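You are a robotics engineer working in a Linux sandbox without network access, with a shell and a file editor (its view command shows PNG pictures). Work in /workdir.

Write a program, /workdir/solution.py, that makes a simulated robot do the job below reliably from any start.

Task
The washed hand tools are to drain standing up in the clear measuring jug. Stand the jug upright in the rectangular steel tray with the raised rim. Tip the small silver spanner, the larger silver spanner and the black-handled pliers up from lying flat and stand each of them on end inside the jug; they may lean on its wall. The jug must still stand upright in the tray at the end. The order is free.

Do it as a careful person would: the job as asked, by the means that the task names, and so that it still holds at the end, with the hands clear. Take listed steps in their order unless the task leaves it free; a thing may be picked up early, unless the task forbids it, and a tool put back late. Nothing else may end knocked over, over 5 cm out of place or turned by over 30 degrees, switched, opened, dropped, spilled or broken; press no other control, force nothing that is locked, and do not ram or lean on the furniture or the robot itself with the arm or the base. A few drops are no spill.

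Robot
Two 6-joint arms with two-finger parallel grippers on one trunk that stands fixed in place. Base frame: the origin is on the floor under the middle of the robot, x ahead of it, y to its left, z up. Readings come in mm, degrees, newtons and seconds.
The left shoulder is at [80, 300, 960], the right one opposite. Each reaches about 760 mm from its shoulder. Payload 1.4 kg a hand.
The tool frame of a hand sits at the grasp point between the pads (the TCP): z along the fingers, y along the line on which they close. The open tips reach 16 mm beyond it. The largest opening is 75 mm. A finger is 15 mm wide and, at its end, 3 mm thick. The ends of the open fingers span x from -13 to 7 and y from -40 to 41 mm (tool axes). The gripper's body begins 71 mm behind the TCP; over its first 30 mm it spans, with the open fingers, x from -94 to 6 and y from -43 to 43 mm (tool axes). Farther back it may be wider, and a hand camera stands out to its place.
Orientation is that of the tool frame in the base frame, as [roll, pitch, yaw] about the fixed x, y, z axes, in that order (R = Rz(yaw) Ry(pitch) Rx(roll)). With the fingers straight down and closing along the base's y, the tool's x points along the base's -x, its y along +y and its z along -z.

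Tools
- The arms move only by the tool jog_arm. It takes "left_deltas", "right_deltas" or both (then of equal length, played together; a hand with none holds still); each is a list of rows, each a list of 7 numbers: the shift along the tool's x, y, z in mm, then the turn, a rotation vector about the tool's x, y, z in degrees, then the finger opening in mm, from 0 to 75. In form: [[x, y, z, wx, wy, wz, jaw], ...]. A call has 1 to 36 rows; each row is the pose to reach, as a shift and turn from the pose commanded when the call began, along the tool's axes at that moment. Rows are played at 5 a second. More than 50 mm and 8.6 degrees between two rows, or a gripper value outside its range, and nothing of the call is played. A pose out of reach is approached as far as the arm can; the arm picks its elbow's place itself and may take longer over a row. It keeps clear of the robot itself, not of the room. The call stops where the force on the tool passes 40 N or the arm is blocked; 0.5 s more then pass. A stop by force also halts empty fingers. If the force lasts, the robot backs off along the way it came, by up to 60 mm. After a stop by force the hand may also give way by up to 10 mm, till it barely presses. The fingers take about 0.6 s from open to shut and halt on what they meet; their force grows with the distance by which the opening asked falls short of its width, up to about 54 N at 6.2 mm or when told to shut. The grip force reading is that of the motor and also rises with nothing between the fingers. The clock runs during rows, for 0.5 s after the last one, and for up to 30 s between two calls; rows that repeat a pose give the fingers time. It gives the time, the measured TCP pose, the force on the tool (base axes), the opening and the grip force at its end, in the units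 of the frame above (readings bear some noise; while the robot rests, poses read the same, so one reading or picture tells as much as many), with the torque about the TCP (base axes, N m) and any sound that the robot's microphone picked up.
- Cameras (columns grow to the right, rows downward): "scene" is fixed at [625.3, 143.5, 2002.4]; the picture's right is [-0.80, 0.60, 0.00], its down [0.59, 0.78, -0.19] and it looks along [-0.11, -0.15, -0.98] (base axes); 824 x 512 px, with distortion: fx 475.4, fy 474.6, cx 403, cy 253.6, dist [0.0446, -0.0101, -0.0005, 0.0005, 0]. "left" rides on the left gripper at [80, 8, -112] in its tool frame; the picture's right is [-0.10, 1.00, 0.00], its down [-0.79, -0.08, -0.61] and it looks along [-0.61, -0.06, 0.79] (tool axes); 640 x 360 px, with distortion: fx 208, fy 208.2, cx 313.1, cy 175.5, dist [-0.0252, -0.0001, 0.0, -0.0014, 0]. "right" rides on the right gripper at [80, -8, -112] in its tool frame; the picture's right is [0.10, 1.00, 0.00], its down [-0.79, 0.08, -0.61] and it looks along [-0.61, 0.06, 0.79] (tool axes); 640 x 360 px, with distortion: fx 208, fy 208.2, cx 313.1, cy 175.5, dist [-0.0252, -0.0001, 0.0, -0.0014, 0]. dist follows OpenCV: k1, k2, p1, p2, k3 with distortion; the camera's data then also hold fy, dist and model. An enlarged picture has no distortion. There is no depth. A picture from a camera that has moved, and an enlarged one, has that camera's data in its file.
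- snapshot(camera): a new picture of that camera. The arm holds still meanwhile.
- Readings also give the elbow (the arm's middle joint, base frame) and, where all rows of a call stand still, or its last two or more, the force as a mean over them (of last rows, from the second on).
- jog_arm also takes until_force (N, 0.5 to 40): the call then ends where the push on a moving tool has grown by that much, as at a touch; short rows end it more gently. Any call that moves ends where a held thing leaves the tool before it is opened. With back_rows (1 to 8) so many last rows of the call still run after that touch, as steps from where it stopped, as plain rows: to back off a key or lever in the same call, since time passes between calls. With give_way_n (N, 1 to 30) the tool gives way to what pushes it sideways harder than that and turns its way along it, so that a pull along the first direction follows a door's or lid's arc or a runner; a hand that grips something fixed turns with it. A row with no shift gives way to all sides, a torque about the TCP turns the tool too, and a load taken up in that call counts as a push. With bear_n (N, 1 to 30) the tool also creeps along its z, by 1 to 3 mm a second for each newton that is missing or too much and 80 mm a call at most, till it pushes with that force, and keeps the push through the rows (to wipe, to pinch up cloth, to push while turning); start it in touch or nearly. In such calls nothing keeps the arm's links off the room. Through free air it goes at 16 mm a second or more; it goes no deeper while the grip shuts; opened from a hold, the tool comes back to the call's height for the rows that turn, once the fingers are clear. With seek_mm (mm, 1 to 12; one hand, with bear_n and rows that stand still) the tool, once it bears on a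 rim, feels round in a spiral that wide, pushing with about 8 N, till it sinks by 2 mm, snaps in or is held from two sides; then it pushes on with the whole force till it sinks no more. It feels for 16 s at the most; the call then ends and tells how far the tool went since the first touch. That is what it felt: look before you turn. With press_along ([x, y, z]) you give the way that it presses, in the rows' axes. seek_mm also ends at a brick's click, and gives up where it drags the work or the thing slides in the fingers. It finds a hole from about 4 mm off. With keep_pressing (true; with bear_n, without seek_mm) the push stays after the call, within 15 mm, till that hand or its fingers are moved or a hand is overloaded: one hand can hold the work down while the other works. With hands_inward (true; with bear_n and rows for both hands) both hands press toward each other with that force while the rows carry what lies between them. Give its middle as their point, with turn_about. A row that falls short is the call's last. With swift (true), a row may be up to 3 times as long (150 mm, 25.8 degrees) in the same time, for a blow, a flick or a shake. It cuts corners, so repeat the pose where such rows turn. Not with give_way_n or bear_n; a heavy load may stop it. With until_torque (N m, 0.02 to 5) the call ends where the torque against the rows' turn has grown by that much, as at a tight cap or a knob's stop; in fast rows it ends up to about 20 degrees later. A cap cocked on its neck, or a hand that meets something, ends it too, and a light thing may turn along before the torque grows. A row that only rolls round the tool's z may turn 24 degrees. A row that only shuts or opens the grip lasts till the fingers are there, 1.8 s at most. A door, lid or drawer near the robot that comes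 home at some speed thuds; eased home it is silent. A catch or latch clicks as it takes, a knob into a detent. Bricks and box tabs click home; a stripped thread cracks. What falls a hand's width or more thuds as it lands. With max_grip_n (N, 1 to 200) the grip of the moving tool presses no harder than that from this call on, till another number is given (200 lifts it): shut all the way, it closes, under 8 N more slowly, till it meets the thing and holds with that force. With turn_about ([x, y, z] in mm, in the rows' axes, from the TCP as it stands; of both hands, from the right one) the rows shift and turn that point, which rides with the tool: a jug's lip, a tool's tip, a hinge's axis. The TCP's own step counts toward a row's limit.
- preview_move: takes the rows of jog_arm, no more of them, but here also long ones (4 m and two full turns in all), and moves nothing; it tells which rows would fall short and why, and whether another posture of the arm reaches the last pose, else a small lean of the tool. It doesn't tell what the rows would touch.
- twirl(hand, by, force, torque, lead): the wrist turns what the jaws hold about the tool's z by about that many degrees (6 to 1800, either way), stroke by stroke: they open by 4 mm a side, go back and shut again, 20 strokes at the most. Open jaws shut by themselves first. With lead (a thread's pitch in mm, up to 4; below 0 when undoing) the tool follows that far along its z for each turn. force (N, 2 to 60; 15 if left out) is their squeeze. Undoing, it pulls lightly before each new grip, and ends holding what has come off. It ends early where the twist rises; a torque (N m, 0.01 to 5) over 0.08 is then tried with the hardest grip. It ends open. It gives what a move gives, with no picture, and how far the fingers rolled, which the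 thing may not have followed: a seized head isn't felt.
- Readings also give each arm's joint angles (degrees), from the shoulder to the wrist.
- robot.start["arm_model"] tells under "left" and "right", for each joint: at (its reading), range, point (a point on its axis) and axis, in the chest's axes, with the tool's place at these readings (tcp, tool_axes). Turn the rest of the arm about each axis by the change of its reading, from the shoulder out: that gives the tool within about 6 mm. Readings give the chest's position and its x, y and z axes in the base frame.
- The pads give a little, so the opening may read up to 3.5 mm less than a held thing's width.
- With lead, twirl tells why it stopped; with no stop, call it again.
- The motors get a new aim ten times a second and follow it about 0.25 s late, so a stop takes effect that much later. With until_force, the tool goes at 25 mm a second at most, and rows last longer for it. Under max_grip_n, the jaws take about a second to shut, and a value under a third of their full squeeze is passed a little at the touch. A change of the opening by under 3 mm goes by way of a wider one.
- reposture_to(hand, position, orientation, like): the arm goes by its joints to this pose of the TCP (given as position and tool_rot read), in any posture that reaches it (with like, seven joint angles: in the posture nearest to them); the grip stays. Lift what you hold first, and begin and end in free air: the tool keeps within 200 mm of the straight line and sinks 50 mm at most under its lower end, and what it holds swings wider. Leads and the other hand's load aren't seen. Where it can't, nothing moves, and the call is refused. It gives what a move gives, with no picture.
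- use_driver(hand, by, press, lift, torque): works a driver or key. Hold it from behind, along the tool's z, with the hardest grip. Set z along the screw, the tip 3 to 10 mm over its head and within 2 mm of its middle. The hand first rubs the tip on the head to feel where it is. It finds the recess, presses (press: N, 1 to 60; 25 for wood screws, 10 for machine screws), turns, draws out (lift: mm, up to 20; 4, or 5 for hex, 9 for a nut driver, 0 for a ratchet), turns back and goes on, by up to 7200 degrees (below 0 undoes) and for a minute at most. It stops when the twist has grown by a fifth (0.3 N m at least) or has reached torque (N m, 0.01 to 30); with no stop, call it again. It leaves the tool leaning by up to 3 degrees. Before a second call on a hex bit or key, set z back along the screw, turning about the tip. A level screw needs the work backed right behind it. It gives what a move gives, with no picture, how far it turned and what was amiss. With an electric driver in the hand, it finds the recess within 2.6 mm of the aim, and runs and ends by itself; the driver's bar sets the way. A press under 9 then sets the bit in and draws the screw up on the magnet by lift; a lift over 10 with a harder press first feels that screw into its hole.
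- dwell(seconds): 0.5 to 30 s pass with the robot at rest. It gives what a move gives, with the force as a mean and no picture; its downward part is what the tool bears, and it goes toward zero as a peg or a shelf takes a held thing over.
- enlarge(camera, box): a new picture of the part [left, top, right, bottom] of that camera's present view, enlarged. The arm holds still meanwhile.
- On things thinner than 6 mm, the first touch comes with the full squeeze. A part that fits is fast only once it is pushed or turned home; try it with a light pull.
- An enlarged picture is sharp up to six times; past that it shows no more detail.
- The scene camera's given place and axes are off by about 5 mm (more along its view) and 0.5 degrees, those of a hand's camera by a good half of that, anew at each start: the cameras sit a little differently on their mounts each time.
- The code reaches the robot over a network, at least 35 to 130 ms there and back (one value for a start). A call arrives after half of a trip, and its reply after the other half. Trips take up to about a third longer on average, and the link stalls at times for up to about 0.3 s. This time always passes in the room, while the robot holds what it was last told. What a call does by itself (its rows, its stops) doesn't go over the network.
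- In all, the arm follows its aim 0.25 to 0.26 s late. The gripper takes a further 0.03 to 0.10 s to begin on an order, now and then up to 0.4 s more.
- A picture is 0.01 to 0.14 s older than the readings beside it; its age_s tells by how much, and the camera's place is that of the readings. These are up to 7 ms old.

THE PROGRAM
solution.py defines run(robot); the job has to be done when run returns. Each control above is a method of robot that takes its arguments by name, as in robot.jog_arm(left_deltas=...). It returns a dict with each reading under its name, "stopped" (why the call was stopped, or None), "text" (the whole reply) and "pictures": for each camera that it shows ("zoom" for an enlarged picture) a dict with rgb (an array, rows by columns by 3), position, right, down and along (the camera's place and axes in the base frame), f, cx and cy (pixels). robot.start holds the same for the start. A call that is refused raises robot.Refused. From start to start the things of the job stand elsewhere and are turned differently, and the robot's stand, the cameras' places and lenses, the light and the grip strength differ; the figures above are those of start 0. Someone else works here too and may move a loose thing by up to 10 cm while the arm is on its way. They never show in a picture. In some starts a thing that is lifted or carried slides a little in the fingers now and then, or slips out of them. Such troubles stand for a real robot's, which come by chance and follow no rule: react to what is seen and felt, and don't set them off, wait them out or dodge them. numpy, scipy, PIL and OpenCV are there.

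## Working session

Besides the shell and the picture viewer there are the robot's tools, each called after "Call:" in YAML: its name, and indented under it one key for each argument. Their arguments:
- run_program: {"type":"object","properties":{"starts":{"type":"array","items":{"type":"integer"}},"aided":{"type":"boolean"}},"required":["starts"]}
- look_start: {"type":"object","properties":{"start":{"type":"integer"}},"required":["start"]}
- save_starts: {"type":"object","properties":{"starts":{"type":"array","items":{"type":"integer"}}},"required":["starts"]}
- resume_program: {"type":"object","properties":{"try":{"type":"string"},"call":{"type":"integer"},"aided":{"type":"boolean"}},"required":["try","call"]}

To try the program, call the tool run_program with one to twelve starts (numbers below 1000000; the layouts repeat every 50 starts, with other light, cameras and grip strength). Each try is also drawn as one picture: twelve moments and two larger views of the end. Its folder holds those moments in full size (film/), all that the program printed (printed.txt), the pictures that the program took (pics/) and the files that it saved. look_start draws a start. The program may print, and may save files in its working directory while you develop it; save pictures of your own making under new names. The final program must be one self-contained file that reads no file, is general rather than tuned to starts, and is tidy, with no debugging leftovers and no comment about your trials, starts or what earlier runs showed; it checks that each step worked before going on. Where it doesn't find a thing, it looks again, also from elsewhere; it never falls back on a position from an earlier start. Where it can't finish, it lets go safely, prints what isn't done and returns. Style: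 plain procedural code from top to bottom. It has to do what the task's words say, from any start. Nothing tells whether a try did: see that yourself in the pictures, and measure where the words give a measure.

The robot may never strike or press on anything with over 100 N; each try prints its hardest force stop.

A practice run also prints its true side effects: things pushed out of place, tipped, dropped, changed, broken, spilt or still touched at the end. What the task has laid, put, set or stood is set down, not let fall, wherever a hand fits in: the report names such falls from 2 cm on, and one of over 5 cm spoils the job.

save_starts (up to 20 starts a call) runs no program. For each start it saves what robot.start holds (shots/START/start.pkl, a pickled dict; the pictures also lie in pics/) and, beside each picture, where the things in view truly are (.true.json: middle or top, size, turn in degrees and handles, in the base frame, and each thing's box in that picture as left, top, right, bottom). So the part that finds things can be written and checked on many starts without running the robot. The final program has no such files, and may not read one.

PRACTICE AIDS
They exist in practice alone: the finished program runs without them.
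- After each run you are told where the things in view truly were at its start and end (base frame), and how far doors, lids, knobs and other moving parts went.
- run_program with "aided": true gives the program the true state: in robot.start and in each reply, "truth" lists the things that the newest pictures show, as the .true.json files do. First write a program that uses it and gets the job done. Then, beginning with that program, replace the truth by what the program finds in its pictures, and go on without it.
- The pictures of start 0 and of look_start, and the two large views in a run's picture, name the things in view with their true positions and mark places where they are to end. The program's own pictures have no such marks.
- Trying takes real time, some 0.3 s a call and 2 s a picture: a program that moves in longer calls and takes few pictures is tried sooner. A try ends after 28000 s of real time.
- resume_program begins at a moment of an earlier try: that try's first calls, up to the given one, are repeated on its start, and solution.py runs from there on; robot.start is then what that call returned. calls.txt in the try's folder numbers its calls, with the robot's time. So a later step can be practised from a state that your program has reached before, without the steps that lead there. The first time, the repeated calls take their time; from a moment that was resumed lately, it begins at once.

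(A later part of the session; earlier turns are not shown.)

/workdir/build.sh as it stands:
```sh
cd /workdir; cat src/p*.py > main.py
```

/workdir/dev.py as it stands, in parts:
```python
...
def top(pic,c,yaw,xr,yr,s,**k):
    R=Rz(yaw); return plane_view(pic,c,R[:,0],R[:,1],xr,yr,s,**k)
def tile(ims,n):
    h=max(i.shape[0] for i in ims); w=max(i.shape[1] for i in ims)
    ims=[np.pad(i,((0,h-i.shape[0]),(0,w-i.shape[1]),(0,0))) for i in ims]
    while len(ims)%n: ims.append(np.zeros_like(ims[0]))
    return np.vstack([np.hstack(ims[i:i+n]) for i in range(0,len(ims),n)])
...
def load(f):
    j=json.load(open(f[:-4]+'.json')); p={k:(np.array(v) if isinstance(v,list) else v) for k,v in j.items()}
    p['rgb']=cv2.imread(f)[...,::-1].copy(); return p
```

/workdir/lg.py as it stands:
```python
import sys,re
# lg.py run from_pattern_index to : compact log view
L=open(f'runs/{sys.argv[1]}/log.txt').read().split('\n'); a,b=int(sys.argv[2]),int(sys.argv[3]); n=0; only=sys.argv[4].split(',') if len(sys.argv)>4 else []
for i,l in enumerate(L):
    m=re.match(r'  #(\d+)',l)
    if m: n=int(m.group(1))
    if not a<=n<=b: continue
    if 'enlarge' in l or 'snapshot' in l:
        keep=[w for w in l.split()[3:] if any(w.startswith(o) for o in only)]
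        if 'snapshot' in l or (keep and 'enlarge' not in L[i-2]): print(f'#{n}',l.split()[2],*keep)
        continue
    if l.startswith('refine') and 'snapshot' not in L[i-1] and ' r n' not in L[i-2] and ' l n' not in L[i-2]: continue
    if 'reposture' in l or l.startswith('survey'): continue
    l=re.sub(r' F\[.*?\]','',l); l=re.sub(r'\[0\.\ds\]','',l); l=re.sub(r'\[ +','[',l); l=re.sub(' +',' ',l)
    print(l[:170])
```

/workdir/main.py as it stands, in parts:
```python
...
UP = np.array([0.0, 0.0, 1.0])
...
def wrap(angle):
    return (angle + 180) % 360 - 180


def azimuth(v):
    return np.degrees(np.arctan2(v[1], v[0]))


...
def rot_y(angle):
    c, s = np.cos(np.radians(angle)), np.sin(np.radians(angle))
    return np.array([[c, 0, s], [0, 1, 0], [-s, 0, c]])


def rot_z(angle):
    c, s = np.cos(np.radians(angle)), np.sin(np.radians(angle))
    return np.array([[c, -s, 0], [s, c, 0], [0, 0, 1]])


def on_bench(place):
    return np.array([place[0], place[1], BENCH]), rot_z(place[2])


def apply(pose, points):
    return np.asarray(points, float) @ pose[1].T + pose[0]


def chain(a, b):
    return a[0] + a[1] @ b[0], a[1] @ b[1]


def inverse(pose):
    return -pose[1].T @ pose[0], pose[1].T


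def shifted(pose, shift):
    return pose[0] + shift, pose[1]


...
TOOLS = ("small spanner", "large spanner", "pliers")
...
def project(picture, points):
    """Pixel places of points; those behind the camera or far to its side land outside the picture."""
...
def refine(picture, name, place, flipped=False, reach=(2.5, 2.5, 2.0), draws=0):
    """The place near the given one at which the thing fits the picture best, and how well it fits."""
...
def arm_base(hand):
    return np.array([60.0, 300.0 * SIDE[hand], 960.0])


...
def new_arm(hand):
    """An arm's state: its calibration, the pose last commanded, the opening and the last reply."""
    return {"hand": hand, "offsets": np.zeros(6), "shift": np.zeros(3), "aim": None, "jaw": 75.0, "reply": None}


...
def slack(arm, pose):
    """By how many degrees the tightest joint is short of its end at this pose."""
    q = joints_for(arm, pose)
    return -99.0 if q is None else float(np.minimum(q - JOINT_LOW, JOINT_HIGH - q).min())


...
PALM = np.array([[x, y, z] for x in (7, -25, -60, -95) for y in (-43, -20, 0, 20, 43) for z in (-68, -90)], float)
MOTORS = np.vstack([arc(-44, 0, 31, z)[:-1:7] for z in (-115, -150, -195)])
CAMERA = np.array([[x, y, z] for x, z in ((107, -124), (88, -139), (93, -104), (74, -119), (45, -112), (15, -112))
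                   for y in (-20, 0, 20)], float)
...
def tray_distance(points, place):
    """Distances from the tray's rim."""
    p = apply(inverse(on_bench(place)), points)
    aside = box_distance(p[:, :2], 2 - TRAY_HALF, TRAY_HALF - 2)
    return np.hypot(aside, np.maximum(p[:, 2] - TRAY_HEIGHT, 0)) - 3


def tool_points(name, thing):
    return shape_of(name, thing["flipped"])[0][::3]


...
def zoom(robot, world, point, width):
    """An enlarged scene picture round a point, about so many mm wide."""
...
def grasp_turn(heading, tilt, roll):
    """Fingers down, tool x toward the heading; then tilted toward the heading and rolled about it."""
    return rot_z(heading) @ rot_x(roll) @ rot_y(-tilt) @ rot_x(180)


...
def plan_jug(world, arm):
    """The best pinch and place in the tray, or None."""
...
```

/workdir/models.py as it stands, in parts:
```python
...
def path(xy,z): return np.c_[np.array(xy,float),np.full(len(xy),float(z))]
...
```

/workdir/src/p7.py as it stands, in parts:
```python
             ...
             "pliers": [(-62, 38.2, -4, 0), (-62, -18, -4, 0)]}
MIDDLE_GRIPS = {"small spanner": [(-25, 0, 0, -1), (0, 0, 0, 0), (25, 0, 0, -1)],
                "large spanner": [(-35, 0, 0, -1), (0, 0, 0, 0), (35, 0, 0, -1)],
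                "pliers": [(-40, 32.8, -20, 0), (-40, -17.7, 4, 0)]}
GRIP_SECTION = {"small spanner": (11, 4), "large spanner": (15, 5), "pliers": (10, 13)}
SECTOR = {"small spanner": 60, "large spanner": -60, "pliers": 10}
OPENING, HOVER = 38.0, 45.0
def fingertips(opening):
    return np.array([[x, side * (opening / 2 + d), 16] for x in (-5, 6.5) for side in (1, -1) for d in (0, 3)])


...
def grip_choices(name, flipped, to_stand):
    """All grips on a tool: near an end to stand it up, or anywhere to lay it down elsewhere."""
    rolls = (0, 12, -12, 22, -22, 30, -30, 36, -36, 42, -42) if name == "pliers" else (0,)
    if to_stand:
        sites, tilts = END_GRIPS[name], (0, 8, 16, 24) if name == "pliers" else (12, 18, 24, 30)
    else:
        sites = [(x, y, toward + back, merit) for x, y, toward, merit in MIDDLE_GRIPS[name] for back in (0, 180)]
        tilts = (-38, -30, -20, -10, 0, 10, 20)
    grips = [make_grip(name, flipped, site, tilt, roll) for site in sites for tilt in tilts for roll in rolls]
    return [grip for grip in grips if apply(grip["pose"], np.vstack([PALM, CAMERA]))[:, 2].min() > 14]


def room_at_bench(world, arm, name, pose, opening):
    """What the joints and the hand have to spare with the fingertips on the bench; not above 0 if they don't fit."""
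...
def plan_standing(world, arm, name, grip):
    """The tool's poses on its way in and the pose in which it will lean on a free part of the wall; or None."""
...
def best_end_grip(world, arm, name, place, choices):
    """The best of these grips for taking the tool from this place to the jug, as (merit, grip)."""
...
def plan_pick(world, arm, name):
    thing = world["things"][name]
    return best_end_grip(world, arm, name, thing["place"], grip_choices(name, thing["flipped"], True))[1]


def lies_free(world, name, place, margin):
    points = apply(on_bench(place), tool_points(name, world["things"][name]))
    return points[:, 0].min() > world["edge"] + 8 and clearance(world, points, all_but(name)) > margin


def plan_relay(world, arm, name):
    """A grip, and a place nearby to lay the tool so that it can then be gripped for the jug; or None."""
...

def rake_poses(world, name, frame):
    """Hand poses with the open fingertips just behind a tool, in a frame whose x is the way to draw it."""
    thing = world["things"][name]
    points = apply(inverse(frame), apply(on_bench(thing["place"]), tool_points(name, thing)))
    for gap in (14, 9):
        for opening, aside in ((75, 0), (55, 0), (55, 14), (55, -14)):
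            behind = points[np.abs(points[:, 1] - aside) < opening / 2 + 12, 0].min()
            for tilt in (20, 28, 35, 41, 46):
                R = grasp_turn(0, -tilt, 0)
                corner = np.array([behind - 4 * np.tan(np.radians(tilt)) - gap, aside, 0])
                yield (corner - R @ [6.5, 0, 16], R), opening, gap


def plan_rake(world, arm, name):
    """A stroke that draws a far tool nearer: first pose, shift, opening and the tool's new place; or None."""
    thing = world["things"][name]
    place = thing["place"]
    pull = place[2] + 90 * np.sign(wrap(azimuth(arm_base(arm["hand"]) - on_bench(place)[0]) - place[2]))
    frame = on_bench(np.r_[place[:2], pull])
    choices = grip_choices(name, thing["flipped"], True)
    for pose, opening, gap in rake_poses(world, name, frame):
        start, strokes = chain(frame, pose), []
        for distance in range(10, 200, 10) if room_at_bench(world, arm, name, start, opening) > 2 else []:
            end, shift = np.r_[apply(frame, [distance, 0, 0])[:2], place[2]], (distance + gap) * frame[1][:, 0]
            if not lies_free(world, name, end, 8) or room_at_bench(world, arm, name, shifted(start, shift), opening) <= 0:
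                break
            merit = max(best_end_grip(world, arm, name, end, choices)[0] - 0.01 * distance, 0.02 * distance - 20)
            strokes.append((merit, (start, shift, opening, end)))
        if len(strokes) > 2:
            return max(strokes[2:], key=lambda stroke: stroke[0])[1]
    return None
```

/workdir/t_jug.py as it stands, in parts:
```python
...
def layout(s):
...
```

View /workdir/runs/012_start16/film.png

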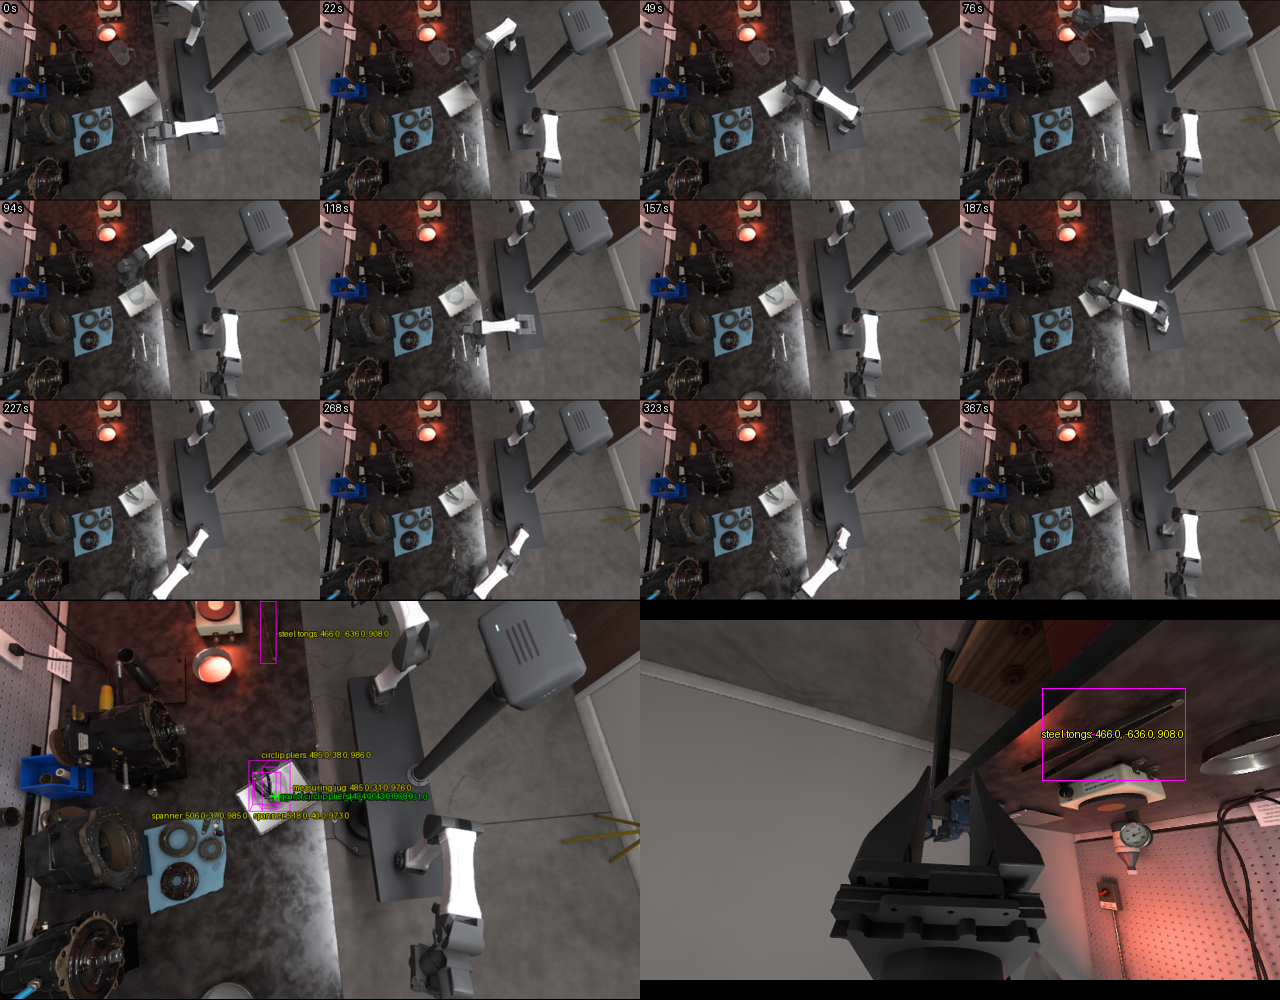

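```bash
cd /workdir; python3 lg.py 012_start10 76 260 la,sm | grep -v " n1 " | grep -v "^lower_to\|^touch_bench\|-> None $" | cut -c1-150
```

```text
 #77 t126.7 l n9 err [-0.1 -0. 0.1] [0.1 -0.3 0.1] at [508.9 361.8 961.8] w38.0/38 g0.0 
pick_up(left small spanner grip(a24 b0 [-50.7 0. 16.7])) -> the fingers missed the small spanner 
 #78 t130.9 l n18 err [0.5 1.1 -1.4] [-0.5 -0.3 0.2] at [150. 545.3 1096.4] w38.0/38 g0.1 
#80 scene small[514,275,903]y-65t1z899 large[650,377,904]y-90t1z898
#86 scene small[514,275,903]y-65t1z899 large[650,377,904]y-90t1z898
plan_rake(left large spanner) -> (([666.1 377.1 916.3],.),[-144. 0.9 0. ],75,[516.6 378. 269.7]) 
 #93 t139.8 l n23 err [-2.6 1.3 3. ] [-0.1 -0.1 0.2] at [663.5 378.3 964.7] w75.3/75 g0.1 
#94 left small[514,275,903]y-65t1z899 large[650,377,904]y-90t1z898
refine(pic large spanner [646.6 377.2 269.7] True (4,4,1.50) 200) -> (0.46,[658.4 365.6 271.3]) 
 #95 t142.4 l n9 err [-0.8 2. 7.6] [-0.1 -0.6 -0.5] at [677. 367.7 933.9] w75.3/75 g0.0 
 #99 t150.0 l n23 err [14.2 0.2 11.8] [0.4 -3.1 0.1] at [548.9 365.2 930.4] w75.3/75 g0.0 
 #100 t152.4 l n9 err [-0.7 -0.2 2.1] [-0.1 -0.6 -0.1] at [549.1 365. 964.7] w75.3/75 g0.0 
 #101 t156.8 l n19 err [2.2 3.2 0.2] [0.2 -0.3 -0.3] at [151.6 547.3 1098.2] w75.3/75 g0.0 
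#103 scene small[514,275,903]y-65t1z899 large[538,375,904]y-89t1z898
plan_pick(left large spanner) -> grip(a12 b0 [51.9 -0. 16.7]) 
 #108 t164.4 l n26 err [-1.3 -0.5 4. ] [-0.2 -0.7 0.4] at [472.2 438.7 1017.7] w37.7/38 g0.1 
 #109 t167.0 l n10 err [-1.4 0.9 3.8] [-0.3 -0.5 0.4] at [533.6 323.9 965. ] w37.7/38 g0.1 
#110 left small[514,275,903]y-65t1z899 large[538,375,904]y-89t1z898
refine(pic large spanner [534.6 374.7 270.6] True (4,4,1.50) 200) -> (0.59,[532.5 367.5 270.6]) 
 #111 t169.6 l n9 err [0.1 2.6 5.7] [-0. -0.8 -0. ] at [533.2 318.5 932.5] w37.7/38 g0.1 
 #116 t175.3 l n9 err [-0.6 -0.5 -8.3] [0.1 1. 0.2] at [532.4 314.9 948.5] w18.2/0 g51.8 
 #117 t178.8 l n30 err [-13.2 160.8 -176.7] [53.2 17.8 -1. ] at [605.8 199.2 1047.8] w0.1/0 g39.7 stopped in row 14 (left hand): the held thing left t
stand_in_jug(left large spanner grip(a12 b0 [51.9 -0. 16.7])) -> the large spanner slipped out of the fingers 
 #118 t185.0 l n28 err [-1.7 0.2 3.1] [0.7 0. 0.1] at [148. 544.5 1100.8] w0.1/0 g40.1 
#120 scene small[514,275,903]y-65t1z899 large[589,296,904]y-77t1z898
#126 scene small[514,275,903]y-65t1z899 large[589,296,904]y-77t1z898
plan_rake(left large spanner) -> (([608.7 301.9 917.2],.),[-52.5 -12.8 0. ],75,[548.5 287.2 283.7]) 
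 #131 t193.8 l n23 err [0.4 1.1 -2.3] [-0.2 0.1 -0. ] at [609.3 302.8 960.1] w74.5/75 g0.0 
#132 left small[514,275,903]y-65t1z899 large[589,296,904]y-77t1z898
refine(pic large spanner [587.4 296.7 283.7] False (4,4,1.50) 200) -> (0.63,[600.2 309.7 280.5]) 
 #133 t196.4 l n9 err [-0.5 -1.6 6.1] [0.2 -0.4 0.3] at [621.3 311.9 932.9] w74.5/75 g0.2 
 #137 t201.5 l n11 err [22.5 3.8 13. ] [0.5 -5.3 -0.1] at [592.1 306.3 932.4] w74.5/75 g0.5 
 #138 t203.9 l n9 err [-0.8 1.8 2.9] [0.4 -0.5 0.1] at [583.7 308. 967.4] w74.5/75 g0.0 
 #139 t208.9 l n22 err [1.5 3.2 -0. ] [0.4 0.1 0.1] at [150.9 547.1 1098. ] w74.5/75 g0.0 
#141 scene small[514,275,903]y-65t1z899 large[574,295,904]y-79t1z898
#147 scene small[514,275,903]y-65t1z899 large[574,295,904]y-79t1z898
plan_rake(left large spanner) -> (([593.6 300.2 917.2],.),[-53. -10.4 0. ],75,[532.9 288.3 281.1]) 
 #152 t217.3 l n23 err [-2.5 1.2 4.2] [-0.3 0.1 -0. ] at [590.9 301. 965.7] w74.5/75 g0.0 
#153 left small[514,275,903]y-65t1z899 large[574,295,904]y-79t1z898
refine(pic large spanner [572.1 296. 281.1] False (4,4,1.50) 200) -> (0.63,[583.9 308.1 279.1]) 
 #154 t219.8 l n9 err [0.6 -0.9 8. ] [0.2 -0.7 0.3] at [606.4 311. 935. ] w74.5/75 g0.1 
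 #158 t225.0 l n11 err [20. 1.6 12.6] [0.2 -4.9 0. ] at [571.7 303.5 931.8] w74.5/75 g0.0 
 #159 t227.4 l n9 err [0.1 0.3 3.3] [0.3 -0.6 0.1] at [566.5 305. 967.1] w74.5/75 g0.1 
 #160 t232.2 l n21 err [2.1 3.1 1.9] [0.2 0.1 0. ] at [151.3 546.9 1099.3] w74.5/75 g0.0 
#162 scene small[514,275,903]y-65t1z899 large[554,294,904]y-81t1z898
plan_pick(left large spanner) -> grip(a18 b0 [-59.3 0. 16.8]) 
 #167 t238.2 l n19 err [-1.6 3.7 2.6] [0.6 -0.7 -0. ] at [540.7 356.9 964.1] w37.5/38 g0.1 
#168 left small[514,275,903]y-65t1z899 large[554,294,904]y-81t1z898
refine(pic large spanner [552.3 294.7 279.7] False (4,4,1.50) 200) -> (0.74,[551.8 297.3 278.6]) 
 #169 t240.8 l n9 err [-0.2 1. 5.6] [0. -0.4 0.4] at [542.6 356.4 932. ] w37.5/38 g0.1 
 #174 t246.5 l n9 err [-1.2 1.5 -10. ] [0.1 1.4 0.1] at [541.9 357.3 946.3] w18.0/0 g52.4 
 #175 t253.0 l n29 err [4.5 0.2 -17.7] [0.7 2.8 -0. ] at [577.9 104.5 1260.7] w17.7/0 g52.1 
 #176 t256.4 l n14 err [-3.6 1.6 -3. ] [0.3 0.9 -0.1] at [600.5 41.5 1228.8] w17.7/0 g52.1 
#177 scene small[514,275,903]y-65t1z899 large[621,31,1143]y-27t94z1056
refine(pic jug [633. 26.5 42.2]) -> (0.47,[633. 26.5 42.2]) 
 #178 t262.7 l n28 err [-0.6 -0.3 7.9] [-0.2 -0.8 0. ] at [652.4 16.6 1082.3] w17.7/0 g52.1 
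 #179 t264.5 l n6 err [1.4 -2.2 15.3] [-0.8 -1.9 0. ] at [656.8 14.6 1081.8] w17.7/0 g52.2 
 #183 t269.8 l n9 err [0.2 -1.4 -8.6] [0.5 0.9 -0.1] at [633.1 25.5 1062.9] w31.7/32 g0.0 
 #184 t273.0 l n10 err [1.1 -1.1 -3.4] [0.2 0.2 0. ] at [634.2 26.3 1138.1] w31.7/32 g0.0 
 #185 t279.8 l n31 err [2.2 3.3 1. ] [0.3 -0. 0.2] at [151.9 547.4 1098.7] w31.7/32 g0.0 
#187 scene small[514,275,903]y-65t1z899 large[667,9,992]y151t75z907
#192 scene small[514,275,903]y-65t1z899 large[667,9,992]y151t75z907
plan_relay(left small spanner) -> (grip(a20 b0 [-4.8 0. 16.7]),[516. 295. 285.]) 
 #198 t286.9 l n18 err [-4.9 1.6 0.9] [0.8 0. -0.2] at [506.1 283. 962.1] w37.7/38 g0.0 
#199 left small[514,275,903]y-65t1z899 large[667,9,992]y151t75z907
refine(pic small spanner [513.2 276.7 294.7] True (4,4,1.50) 200) -> (0.60,[514.1 271.3 294.8]) 
 #200 t289.4 l n9 err [1.2 1.7 6.4] [0.7 -0.7 -0.2] at [513.2 277.3 932.6] w37.7/38 g0.1 
 #205 t295.2 l n9 err [-0.1 -0.2 -1.9] [-0.5 0. -0.2] at [512.1 274.9 954.7] w9.8/0 g52.2 
 #206 t297.0 l n6 err [-1. -1.4 2.6] [0.4 -0.2 0.2] at [513.5 298.2 954. ] w9.8/0 g51.9 
 #207 t299.1 l n8 err [0.9 -0.9 5.3] [0.3 -0.4 0.3] at [515.5 298.6 931.7] w9.8/0 g52.1 
 #212 t305.4 l n9 err [0.4 -2.2 -1. ] [-0.7 -0.2 0.2] at [514.9 297.6 960.9] w30.0/30 g0.1 
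 #213 t309.6 l n18 err [2.6 -0.7 -2. ] [-0.8 -0.3 -0.1] at [151.9 543.7 1096.1] w30.0/30 g0.1 
#215 scene small[519,295,903]y-74t1z899 large[667,9,992]y151t75z907
plan_pick(left small spanner) -> grip(a24 b0 [-50.7 0. 16.7]) 
 #219 t315.1 l n17 err [-1.4 2.1 4.3] [0.5 -0.6 -0. ] at [502.9 345.9 965.6] w37.8/38 g0.0 
#220 left small[519,295,903]y-74t1z899 large[667,9,992]y151t75z907
refine(pic small spanner [517.9 295.2 285.7] True (4,4,1.50) 200) -> (0.58,[516.5 295.9 284.3]) 
 #221 t317.6 l n9 err [1.2 2.3 7. ] [0.5 -0.5 0.3] at [505. 346.8 933.5] w37.8/38 g0.0 
 #226 t323.3 l n9 err [-2.2 -0. -3.3] [-0.4 0.3 0.4] at [501.9 345. 953.2] w13.6/0 g52.3 
 #227 t329.6 l n28 err [1.1 1.8 -5.8] [0.1 1.1 0.1] at [580.5 112.2 1229.1] w13.6/0 g51.3 
 #228 t333.2 l n15 err [-2.7 0.6 -3.1] [0.3 0.7 -0.1] at [604.1 39.9 1204.3] w13.6/0 g52.2 
#229 scene small[626,26,1132]y-35t98z1062 large[667,9,992]y151t75z907
refine(pic jug [633.1 26.5 42.1]) -> (0.40,[633. 26.5 41.9]) 
 #230 t339.7 l n28 err [-1.5 -0. 4.2] [-0.1 -0.4 -0.2] at [639.9 22. 1054.6] w13.6/0 g51.9 
 #231 t341.8 l n6 err [-1.2 -0.6 11.6] [-0.4 -0.9 -0.2] at [643. 21.5 1054.2] w13.6/0 g51.9 
 #235 t346.8 l n9 err [3.1 -2.1 -7.7] [0.1 0.3 -0.2] at [626.1 30.4 1041.5] w27.5/28 g0.1 
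 #236 t349.6 l n11 err [0.9 -0.5 -10.7] [0.6 1.2 -0.2] at [623.9 31.5 1108.7] w27.5/28 g0.0 
 #237 t356.4 l n31 err [0.1 2.5 0.9] [0.3 -0. 0.1] at [149.2 546.8 1098.7] w27.5/28 g0.0 
#239 scene small[650,18,977]y159t79z907 large[658,14,993]y145t78z907
plan_pick(left pliers) -> grip(a16 b-42 [-65.1 48.6 17.8]) 
 #242 t363.7 l n26 err [0. 1.4 4.8] [-0.4 -0.7 0.3] at [658.8 422.6 1002.7] w38.6/38 g0.1 
 #243 t365.9 l n7 err [-0.8 1.4 3.9] [-0.6 -0.5 0.3] at [698. 331.2 966.9] w38.6/38 g0.1 
#244 left small[650,18,977]y159t79z907 large[658,14,993]y145t78z907
refine(pic pliers [735.6 401.5 99.7] False (4,4,1.50) 200) -> (0.56,[744.2 405.1 99.3]) 
 #245 t368.3 l n8 err [0.5 -1.4 7.9] [0.1 -1. 0.4] at [707.4 332.3 945.7] w38.5/38 g0.0 
 #252 t375.8 l n8 err [-0. 0.2 5.2] [0.1 -0.3 0.3] at [706.3 333.3 968.3] w38.1/38 g0.0 
pick_up(left pliers grip(a16 b-42 [-65.1 48.6 17.8])) -> the fingers missed the pliers 
 #253 t381.8 l n27 err [0.7 3.8 -2. ] [0.3 0.2 -0.2] at [181.7 573.4 1099.8] w38.1/38 g0.0 
 #254 t383.6 l n6 err [3.2 2.9 0.3] [0.2 0.3 -0.4] at [152.2 547.1 1098.1] w38.1/38 g0.0 
#256 scene small[650,18,977]y159t79z907 large[658,14,993]y145t78z907
```

```bash
cd /workdir; ls runs/012_start16/pics | tail -30; cat > /tmp/v.py <<'E'
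import sys; sys.path.insert(0,'/workdir')
from dev import load,tile
from main import *
import glob
ims=[]
for run,place in (('012_start16',[499,44,234]),('012_start10',[633,26.5,42])):
    fs=sorted(glob.glob(f'runs/{run}/pics/*zoom.png')); L=[]
    for f in fs:
        p=load(f); c=project(p,np.array([*place[:2],972.]))
        if np.linalg.norm(c-[p['cx']*0+p['rgb'].shape[1]/2,p['rgb'].shape[0]/2])<40:
            s,pl=refine(p,'jug',np.array(place,float))
            if s>0.22: L.append((f,s,pl,p))
    print(run,[(f[-12:-9],round(s,2)) for f,s,_,_ in L])
    for f,s,pl,p in [L[0],L[len(L)//2],L[-1]]:
        im=p['rgb'][...,::-1].copy(); h,w=im.shape[:2]
        ims.append(im[:,w//2-h//2:w//2+h//2])
cv2.imwrite('pics/a.png',tile(ims,3))
E
python3 /tmp/v.py
```

```text
239_zoom.json
239_zoom.png
240_zoom.json
240_zoom.png
241_zoom.json
241_zoom.png
244_left.json
244_left.png
257_zoom.json
257_zoom.png
268_zoom.json
268_zoom.png
269_zoom.json
269_zoom.png
270_zoom.json
270_zoom.png
271_zoom.json
271_zoom.png
272_zoom.json
272_zoom.png
273_zoom.json
273_zoom.png
274_zoom.json
274_zoom.png
275_zoom.json
275_zoom.png
276_zoom.json
276_zoom.png
277_zoom.json
277_zoom.png
012_start16 [('077', 0.55), ('096', 0.4), ('109', 0.51), ('116', 0.51), ('131', 0.26), ('144', 0.44), ('161', 0.44), ('179', 0.44), ('196', 0.45), ('213', 0.44), ('240', 0.44), ('269', 0.37), ('275', 0.36)]
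012_start10 [('081', 0.57), ('098', 0.57), ('123', 0.57), ('143', 0.57), ('167', 0.57), ('189', 0.57), ('205', 0.44), ('218', 0.5), ('247', 0.5), ('262', 0.34)]
```

View /workdir/pics/a.png

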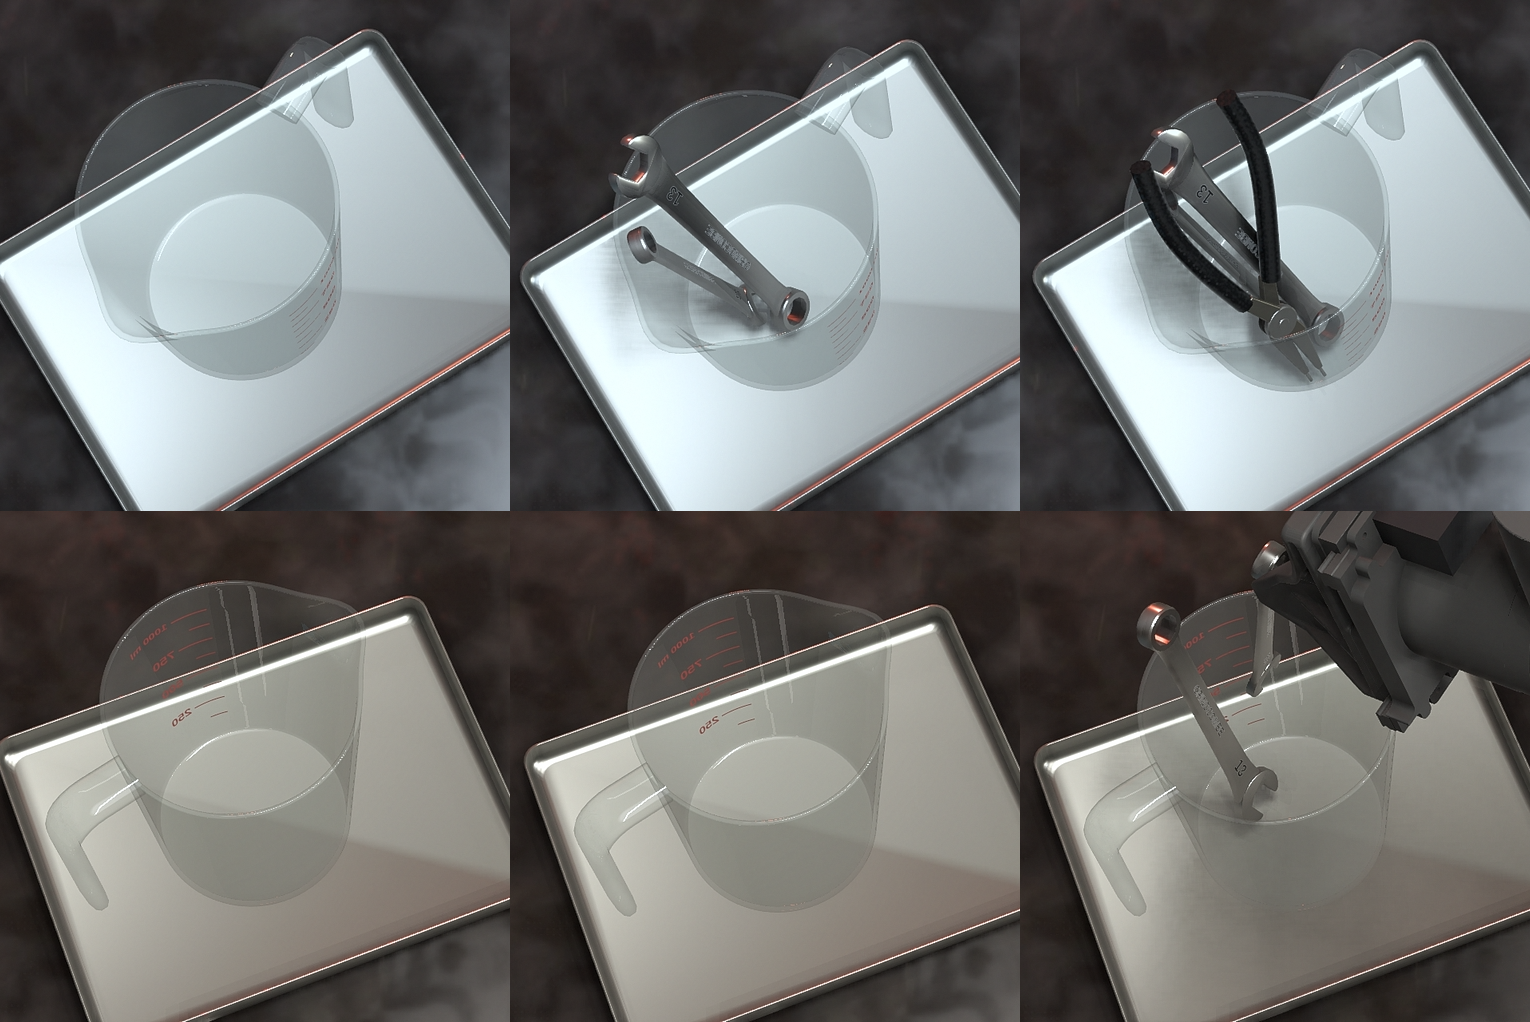

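```bash
cd /workdir; cp -r src src_v1; python3 - <<'E'
import re
s=open('src/p7.py').read()
s=s.replace('''MIDDLE_GRIPS = {"small spanner": [(-25, 0, 0, -1), (0, 0, 0, 0), (25, 0, 0, -1)],
                "large spanner": [(-35, 0, 0, -1), (0, 0, 0, 0), (35, 0, 0, -1)],
                "pliers": [(-40, 32.8, -20, 0), (-40, -17.7, 4, 0)]}''','''OTHER_GRIPS = {"small spanner": [(x, 0, 0, -abs(x) / 25) for x in (-45, -22, 0, 22, 41)],
               "large spanner": [(x, 0, 0, -abs(x) / 25) for x in (-55, -28, 0, 25, 49)],
               "pliers": [(-40, 32.8, -20, 0), (-40, -17.7, 4, 0), (-70, 38.7, 0, -2), (-70, -17.1, -9, -2), (40, 0, 0, -2)]}''')
s=s.replace('MIDDLE_GRIPS','OTHER_GRIPS')
s=s.replace('(0, 12, -12, 22, -22, 30, -30, 36, -36, 42, -42) if','(0, 10, -10, 20, -20) if')
s=s.replace('tilts = (-38, -30, -20, -10, 0, 10, 20)','tilts = (-45, -38, -30, -20, -10, 0, 10, 20)')
a=s.index('def rake_poses'); b=s.index('def plan_rake')
s=s[:a]+'''def rake_poses(world, arm, name, frame):
    """Hand poses just behind a tool, in a frame whose x is the way to draw it: first on two fingertips, then on one."""
    thing = world["things"][name]
    points = apply(inverse(frame), apply(on_bench(thing["place"]), tool_points(name, thing)))
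    outward = azimuth(frame[1].T @ (frame[0] - arm_base(arm["hand"])))
    open_hands = [(opening, aside, grasp_turn(0, -lean, 0), lean)
                  for opening, aside in ((75, 0), (55, 0), (55, 14), (55, -14)) for lean in (20, 28, 35, 41, 46)]
    shut_hands = [(0, 0, grasp_turn(outward + way * swing, 10, -way * lean), lean)
                  for lean in (20, 28, 35, 42, 48, 54) for swing in (90, 110) for way in (1, -1)]
    for hands in (open_hands, shut_hands):
        for gap in (14, 9):
            for opening, aside, R, lean in hands:
                behind = points[np.abs(points[:, 1] - aside) < opening / 2 + 12, 0].min()
                tips = fingertips(opening) @ R.T
                overhang = 0.7 * GRIP_SECTION[name][1] * np.tan(np.radians(lean))
                position = [behind - overhang - gap - tips[:, 0].max(), aside - tips[:, 1].mean(), -tips[:, 2].min()]
                yield (np.array(position), R), opening, gap


'''+s[b:]
s=s.replace("rake_poses(world, name, frame):\n        start","rake_poses(world, arm, name, frame):\n        start")
open('src/p7.py','w').write(s)
E
sh build.sh
cat > t_stress.py <<'E'
from t_jug import *
import copy
def solve(w,verbose=False):
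    a=new_arm('left'); o=[]; 
    for it in range(14):
        waiting=[n for n in TOOLS if 'standing' not in w['things'][n]]
        if not waiting: return True,o
        for n in waiting:
            g=plan_pick(w,a,n)
            if g: w['things'][n]['standing']=plan_standing(w,a,n,g)[1]; o.append(n[0]+(f"b{g['roll']}" if g['roll'] else '')); break
            r=plan_relay(w,a,n)
            if r: o.append(f"{n[0]}:relay(a{r[0]['tilt']}b{r[0]['roll']} {np.linalg.norm(r[1][:2]-w['things'][n]['place'][:2]):.0f})"); w['things'][n]['place']=r[1]; break
            r=plan_rake(w,a,n)
            if r: o.append(f"{n[0]}:rake{r[2]}({np.linalg.norm(r[3][:2]-w['things'][n]['place'][:2]):.0f})"); w['things'][n]['place']=r[3]; break
        else: return False,o+['FAIL',{n:w['things'][n]['place'].round().astype(int).tolist() for n in waiting},w['edge'],w['things']['tray']['place'].round().tolist()]
    return False,o
def case(k):
    rng=np.random.default_rng(k); w=layout(k%20)
    for t in w['things'].values(): t['flipped']=False
    if k>=20:
        n=TOOLS[rng.integers(3)]; p0=w['things'][n]['place']
        while True:
            ang=rng.uniform(0,6.283); p=p0+np.r_[rng.uniform(30,100)*np.array([np.cos(ang),np.sin(ang)]),rng.uniform(-70,70)]
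            pts=apply(on_bench(p),tool_points(n,w['things'][n]))
            if lies_free(w,n,p,3) and pts[:,0].max()<w['edge']+340 and tray_distance(pts,w['things']['tray']['place']).min()>3: break
        w['things'][n]['place']=p
    w['things']['jug']['place']=plan_jug(w,new_arm('right'))[1]
    return w
if __name__=='__main__':
    for k in range(int(sys.argv[1]),int(sys.argv[2])):
        t=time.time(); ok,o=solve(case(k))
        if k<20 or not ok or len(o)>6: print(k,ok,*o,f'{time.time()-t:.0f}s',flush=True)
E
(python3 t_stress.py 0 70 > /tmp/a.txt &  python3 t_stress.py 70 140 > /tmp/b.txt; wait); cat /tmp/a.txt /tmp/b.txt
```

```text
0 True s l p:relay(a-30b10 29) pb10 1s
1 True s l:relay(a0b0 30) l pb-10 1s
2 True s l p 1s
3 False s:relay(a20b0 53) s l:rake75(80) l FAIL {'pliers': [743, 161, 84]} 473.0 [620.0, -40.0, 0.0] 3s
4 True s l:relay(a20b0 36) l pb-10 1s
5 True s:relay(a10b0 30) s l pb-10 2s
6 True s l p:relay(a-20b0 87) p 1s
7 True s l p:relay(a20b20 73) pb-10 1s
8 True s l:rake55(80) l p:rake0(120) pb10 2s
9 False s:rake75(70) s FAIL {'large spanner': [630, 350, -90], 'pliers': [685, 308, -85]} 473.0 [652.0, 22.0, 110.0] 1s
10 False s l:rake75(140) l FAIL {'pliers': [740, 400, 100]} 473.0 [625.0, 28.0, -153.0] 1s
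11 True s l:relay(a20b0 25) l pb10 2s
12 True s l:relay(a-30b0 93) l p:relay(a20b-20 41) pb10 2s
13 True s:relay(a0b0 9) s l p 1s
14 True s:relay(a0b0 8) s l pb-20 2s
15 True s l:relay(a0b0 6) l pb20 1s
16 True s l p:relay(a20b0 29) pb10 2s
17 True s l pb10 1s
18 True s l:relay(a20b0 33) l pb-20 1s
19 False s:relay(a20b0 23) s l FAIL {'pliers': [745, 238, 78]} 473.0 [587.0, -60.0, -31.0] 1s
23 False s:relay(a-38b0 41) s l:rake75(80) l FAIL {'pliers': [743, 161, 84]} 473.0 [620.0, -40.0, 0.0] 3s
30 False s:rake75(50) s l:rake75(140) l FAIL {'pliers': [740, 400, 100]} 473.0 [625.0, 28.0, -153.0] 1s
43 False s:relay(a20b0 53) s l:relay(a-38b0 37) l FAIL {'pliers': [743, 161, 84]} 473.0 [620.0, -40.0, 0.0] 3s
49 False s FAIL {'large spanner': [630, 350, -90], 'pliers': [685, 308, -85]} 473.0 [652.0, 22.0, 110.0] 1s
59 False s:relay(a20b0 23) s l FAIL {'pliers': [763, 205, 61]} 473.0 [587.0, -60.0, -31.0] 1s
63 False s:relay(a20b0 53) s l:rake75(130) l FAIL {'pliers': [743, 161, 84]} 473.0 [620.0, -40.0, 0.0] 3s
69 False s FAIL {'large spanner': [630, 350, -90], 'pliers': [685, 308, -85]} 473.0 [652.0, 22.0, 110.0] 1s
70 False s l:relay(a-45b0 36) l FAIL {'pliers': [740, 400, 100]} 473.0 [625.0, 28.0, -153.0] 1s
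79 False s:relay(a-30b0 24) s l FAIL {'pliers': [745, 238, 78]} 473.0 [587.0, -60.0, -31.0] 1s
90 False s l:rake75(80) l FAIL {'pliers': [740, 400, 100]} 473.0 [625.0, 28.0, -153.0] 1s
103 False s:relay(a20b0 53) s l:relay(a-45b0 32) l FAIL {'pliers': [743, 161, 84]} 473.0 [620.0, -40.0, 0.0] 3s
109 True s:rake55(70) s l:rake75(90) l:relay(a20b0 5) l p:rake0(110) pb10 2s
110 False s l:relay(a-45b0 68) l FAIL {'pliers': [740, 400, 100]} 473.0 [625.0, 28.0, -153.0] 1s
119 False s:relay(a20b0 23) s l:relay(a-38b0 18) l FAIL {'pliers': [745, 238, 78]} 473.0 [587.0, -60.0, -31.0] 1s
123 False s:relay(a-38b0 45) s l:rake75(80) l FAIL {'pliers': [743, 161, 84]} 473.0 [620.0, -40.0, 0.0] 3s
130 False s l:rake75(140) l FAIL {'pliers': [785, 424, 87]} 473.0 [625.0, 28.0, -153.0] 1s
139 False s:relay(a20b0 23) s l:rake75(120) l FAIL {'pliers': [745, 238, 78]} 473.0 [587.0, -60.0, -31.0] 1s
```

```bash
cd /workdir; cat > /tmp/r.py <<'E'
import sys; sys.path.insert(0,'/workdir')
from main import *
a=new_arm('left')
for lean in (35,42,48,54,60,66):
  row=[]
  for swing in (60,75,90,105,120,135,150,180):
    best=0
    for tilt in (-20,-10,0,10,20):
        # lean outward by `lean`, tool x at `swing` from outward
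        R=rot_y(-lean)@grasp_turn(swing,tilt,0)
        tips=fingertips(0)@R.T
        for r in range(800,500,-5):
            pose=(np.array([60+r,300,900])-[tips[:,0].mean(),0,tips[:,2].min()],R)
            if min(slack(a,shifted(pose,h*UP)) for h in(-18,10))>3:
                low=apply(pose,np.vstack([PALM,CAMERA,MOTORS]))[:,2].min()-900
                if low>12 and r>best: best=r; info=f'{r}/t{tilt}/c{low:.0f}'
                break
    row.append(info if best else '-')
  print(lean,*row)
E
python3 /tmp/r.py
```

```text
35 - 665/t0/c33 655/t-20/c42 665/t-20/c38 675/t-20/c25 655/t-10/c35 655/t-10/c27 655/t-10/c24
42 - 690/t0/c21 685/t-20/c32 695/t-20/c28 685/t-10/c31 685/t-10/c18 645/t0/c33 640/t0/c31
48 - 710/t-10/c23 710/t-20/c23 720/t-20/c18 710/t-10/c19 680/t0/c26 670/t0/c18 665/t0/c16
54 - 720/t-20/c21 730/t-20/c14 730/t-10/c14 710/t0/c21 670/t10/c32 660/t10/c26 650/t10/c26
60 - - - 695/t20/c12 705/t10/c18 695/t10/c17 640/t20/c34 630/t20/c36
66 - - - - 695/t20/c13 680/t20/c21 670/t20/c18 660/t20/c21
```

```bash
cd /workdir; python3 - <<'E'
s=open('src/p7.py').read()
a=s.index('def rake_poses')
s=s[:a]+'''def rake_hands(name, outward):
    """The ways to rake, as (opening, place along the tool, lean, turn of the hand): on two fingertips, then on one."""
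    for opening, along in ((75, 0), (55, 0), (55, 14), (55, -14)):
        for lean in (20, 28, 35, 41, 46):
            yield opening, along, lean, grasp_turn(0, -lean, 0)
    for along in (14, -40) if name == "pliers" else (0, 15, -15, 30, -30):
        for lean in (20, 28, 35, 42, 48):
            for swing, tilt in ((90, 0), (-90, 0), (120, -15), (-120, -15)):
                yield 0, along, lean, rot_z(outward) @ rot_y(-lean) @ grasp_turn(swing, tilt, 0)


def rake_start(world, name, frame, opening, lean, R, gap):
    """The hand's pose with its tips on the bench just behind the tool's nearest part, on the frame's x axis."""
    thing = world["things"][name]
    points = apply(inverse(frame), apply(on_bench(thing["place"]), tool_points(name, thing)))
    across = points[np.abs(points[:, 1]) < opening / 2 + 12, 0]
    behind = across.min() if opening else across[across > across.max() - 26].min()
    tips = fingertips(opening) @ R.T
    overhang = 0.7 * GRIP_SECTION[name][1] * np.tan(np.radians(lean))
    return chain(frame, (np.array([behind - overhang - gap - tips[:, 0].max(), -tips[:, 1].mean(), -tips[:, 2].min()]), R))


def dragged(place, frame, distance, lever):
    """Where a tool comes to lie when drawn along the frame's x axis; drawn off its middle, it trails round."""
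    swing = np.degrees(np.arctan(np.sinh(distance * lever / (50 ** 2 + lever ** 2))))
    middle = rot_z(swing) @ (on_bench(place)[0] - frame[0]) + apply(frame, [distance, 0, 0])
    return np.r_[middle[:2], place[2] + swing]


def plan_rake(world, arm, name):
    """A stroke that draws a far tool nearer: first pose, shift, opening and the tool's new place; or None."""
    thing = world["things"][name]
    place, choices = thing["place"], grip_choices(name, thing["flipped"], True)
    inward = azimuth(arm_base(arm["hand"]) - on_bench(place)[0])
    side = np.sign(wrap(inward - place[2]))
    for gap in (13, 7):
        for opening, along, lean, R in rake_hands(name, inward + 180 - place[2] - 90 * side):
            frame = chain(on_bench(place), (np.array([along, 0, 0]), rot_z(90 * side)))
            start, strokes = rake_start(world, name, frame, opening, lean, R, gap), []
            for distance in range(10, 200, 10) if room_at_bench(world, arm, name, start, opening) > 1 else []:
                end = dragged(place, frame, distance, 0 if opening else side * (along - BALANCE[name]))
                shift = (distance + gap) * frame[1][:, 0]
                if (abs(end[2] - place[2]) > 45 or not lies_free(world, name, end, 3 if distance < 30 else 8)
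                        or room_at_bench(world, arm, name, shifted(start, shift), opening) <= 0):
                    break
                merit = max(best_end_grip(world, arm, name, end, choices)[0] - 0.01 * distance, 0.02 * distance - 20)
                strokes.append((merit, (start, shift, opening, end)))
            if len(strokes) > 2:
                return max(strokes[2:], key=lambda stroke: stroke[0])[1]
    return None


'''
s=s.replace('SECTOR = ','BALANCE = {"small spanner": 2, "large spanner": 2, "pliers": 10}\nSECTOR = ',1)
open('src/p7.py','w').write(s)
E
sh build.sh
sed -i "s/for t in w\['things'\].values(): t\['flipped'\]=False/for n in TOOLS: w['things'][n]['flipped']=bool(rng.integers(2))/" t_stress.py
(python3 t_stress.py 0 110 > /tmp/a.txt &  python3 t_stress.py 110 220 > /tmp/b.txt; wait); cat /tmp/a.txt /tmp/b.txt
```

```text
0 True s l p:relay(a-20b10 29) pb10 1s
1 True s l:relay(a0b0 30) l pb-10 1s
2 True s l p 1s
3 True s:relay(a20b0 53) s l:rake75(80) l p:rake0(39) pb-20 3s
4 True s l:relay(a20b0 36) l pb-20 1s
5 True s:relay(a10b0 30) s l pb-10 1s
6 True s l p 1s
7 True s l p:relay(a20b20 73) pb-10 1s
8 True s l:rake0(60) l p:rake0(137) pb10 1s
9 False s:rake75(70) s FAIL {'large spanner': [630, 350, -90], 'pliers': [685, 308, -85]} 473.0 [652.0, 22.0, 110.0] 1s
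10 True s l:rake75(140) l p:rake0(176) pb-10 1s
11 True s l:relay(a20b0 25) l p 1s
12 True s l:relay(a-30b0 93) l p:relay(a20b20 41) pb10 1s
13 True s:relay(a0b0 9) s l pb-10 1s
14 True s:relay(a0b0 8) s l p:relay(a20b20 64) pb-10 2s
15 True s l:relay(a0b0 6) l pb10 1s
16 True s l pb20 1s
17 True s l pb10 1s
18 True s l:relay(a20b0 33) l pb-20 1s
19 True s:relay(a20b0 23) s l p:rake0(186) pb-10 1s
69 True s:rake75(70) s p:relay(a20b20 49) l:rake0(30) pb10 l:rake75(190) l 2s
149 False s:rake75(50) s FAIL {'large spanner': [630, 350, -90], 'pliers': [685, 308, -85]} 473.0 [652.0, 22.0, 110.0] 1s
169 True s:rake75(70) s l:rake75(130) l p:rake0(186) p:relay(a20b-10 3) pb10 2s
189 False s:relay(a-10b0 9) s FAIL {'large spanner': [630, 350, -90], 'pliers': [685, 308, -85]} 473.0 [652.0, 22.0, 110.0] 1s
192 True s l:rake0(27) p:relay(a20b-10 63) l:rake0(27) l:relay(a20b0 103) l pb10 2s
```

```bash
cd /workdir; grep -h "^survey\|^calibrate(" runs/011_start9/log.txt runs/010_start9/log.txt | head -3 | cut -c1-300; python3 -c "
from dev import *
ims=[]
for s,c in ((9,(630,330)),(3,(650,230)),(8,(610,280)),(19,(640,260))):
    p=load(f'shots/{s}/pics/000_scene.png')
    ims.append(top(p,[c[0],c[1],904],-90,(-170,170),(-180,220),2,grid=50,gain=1.6))
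cv2.imwrite('pics/a.png',tile(ims,2)[::1,::1])
"
```

```text
survey() -> None [3.5s]
survey() -> None [0.2s]
calibrate(right (pic,pic,pic) {tray:{place:[641.3 14.1 110.7],flipped:False,fit:0.92},large spanner:{place:[618. 340.5 270.7],flipped:False,fit:0.81},small span) -> (0.51,0.81) [0.9s]
```

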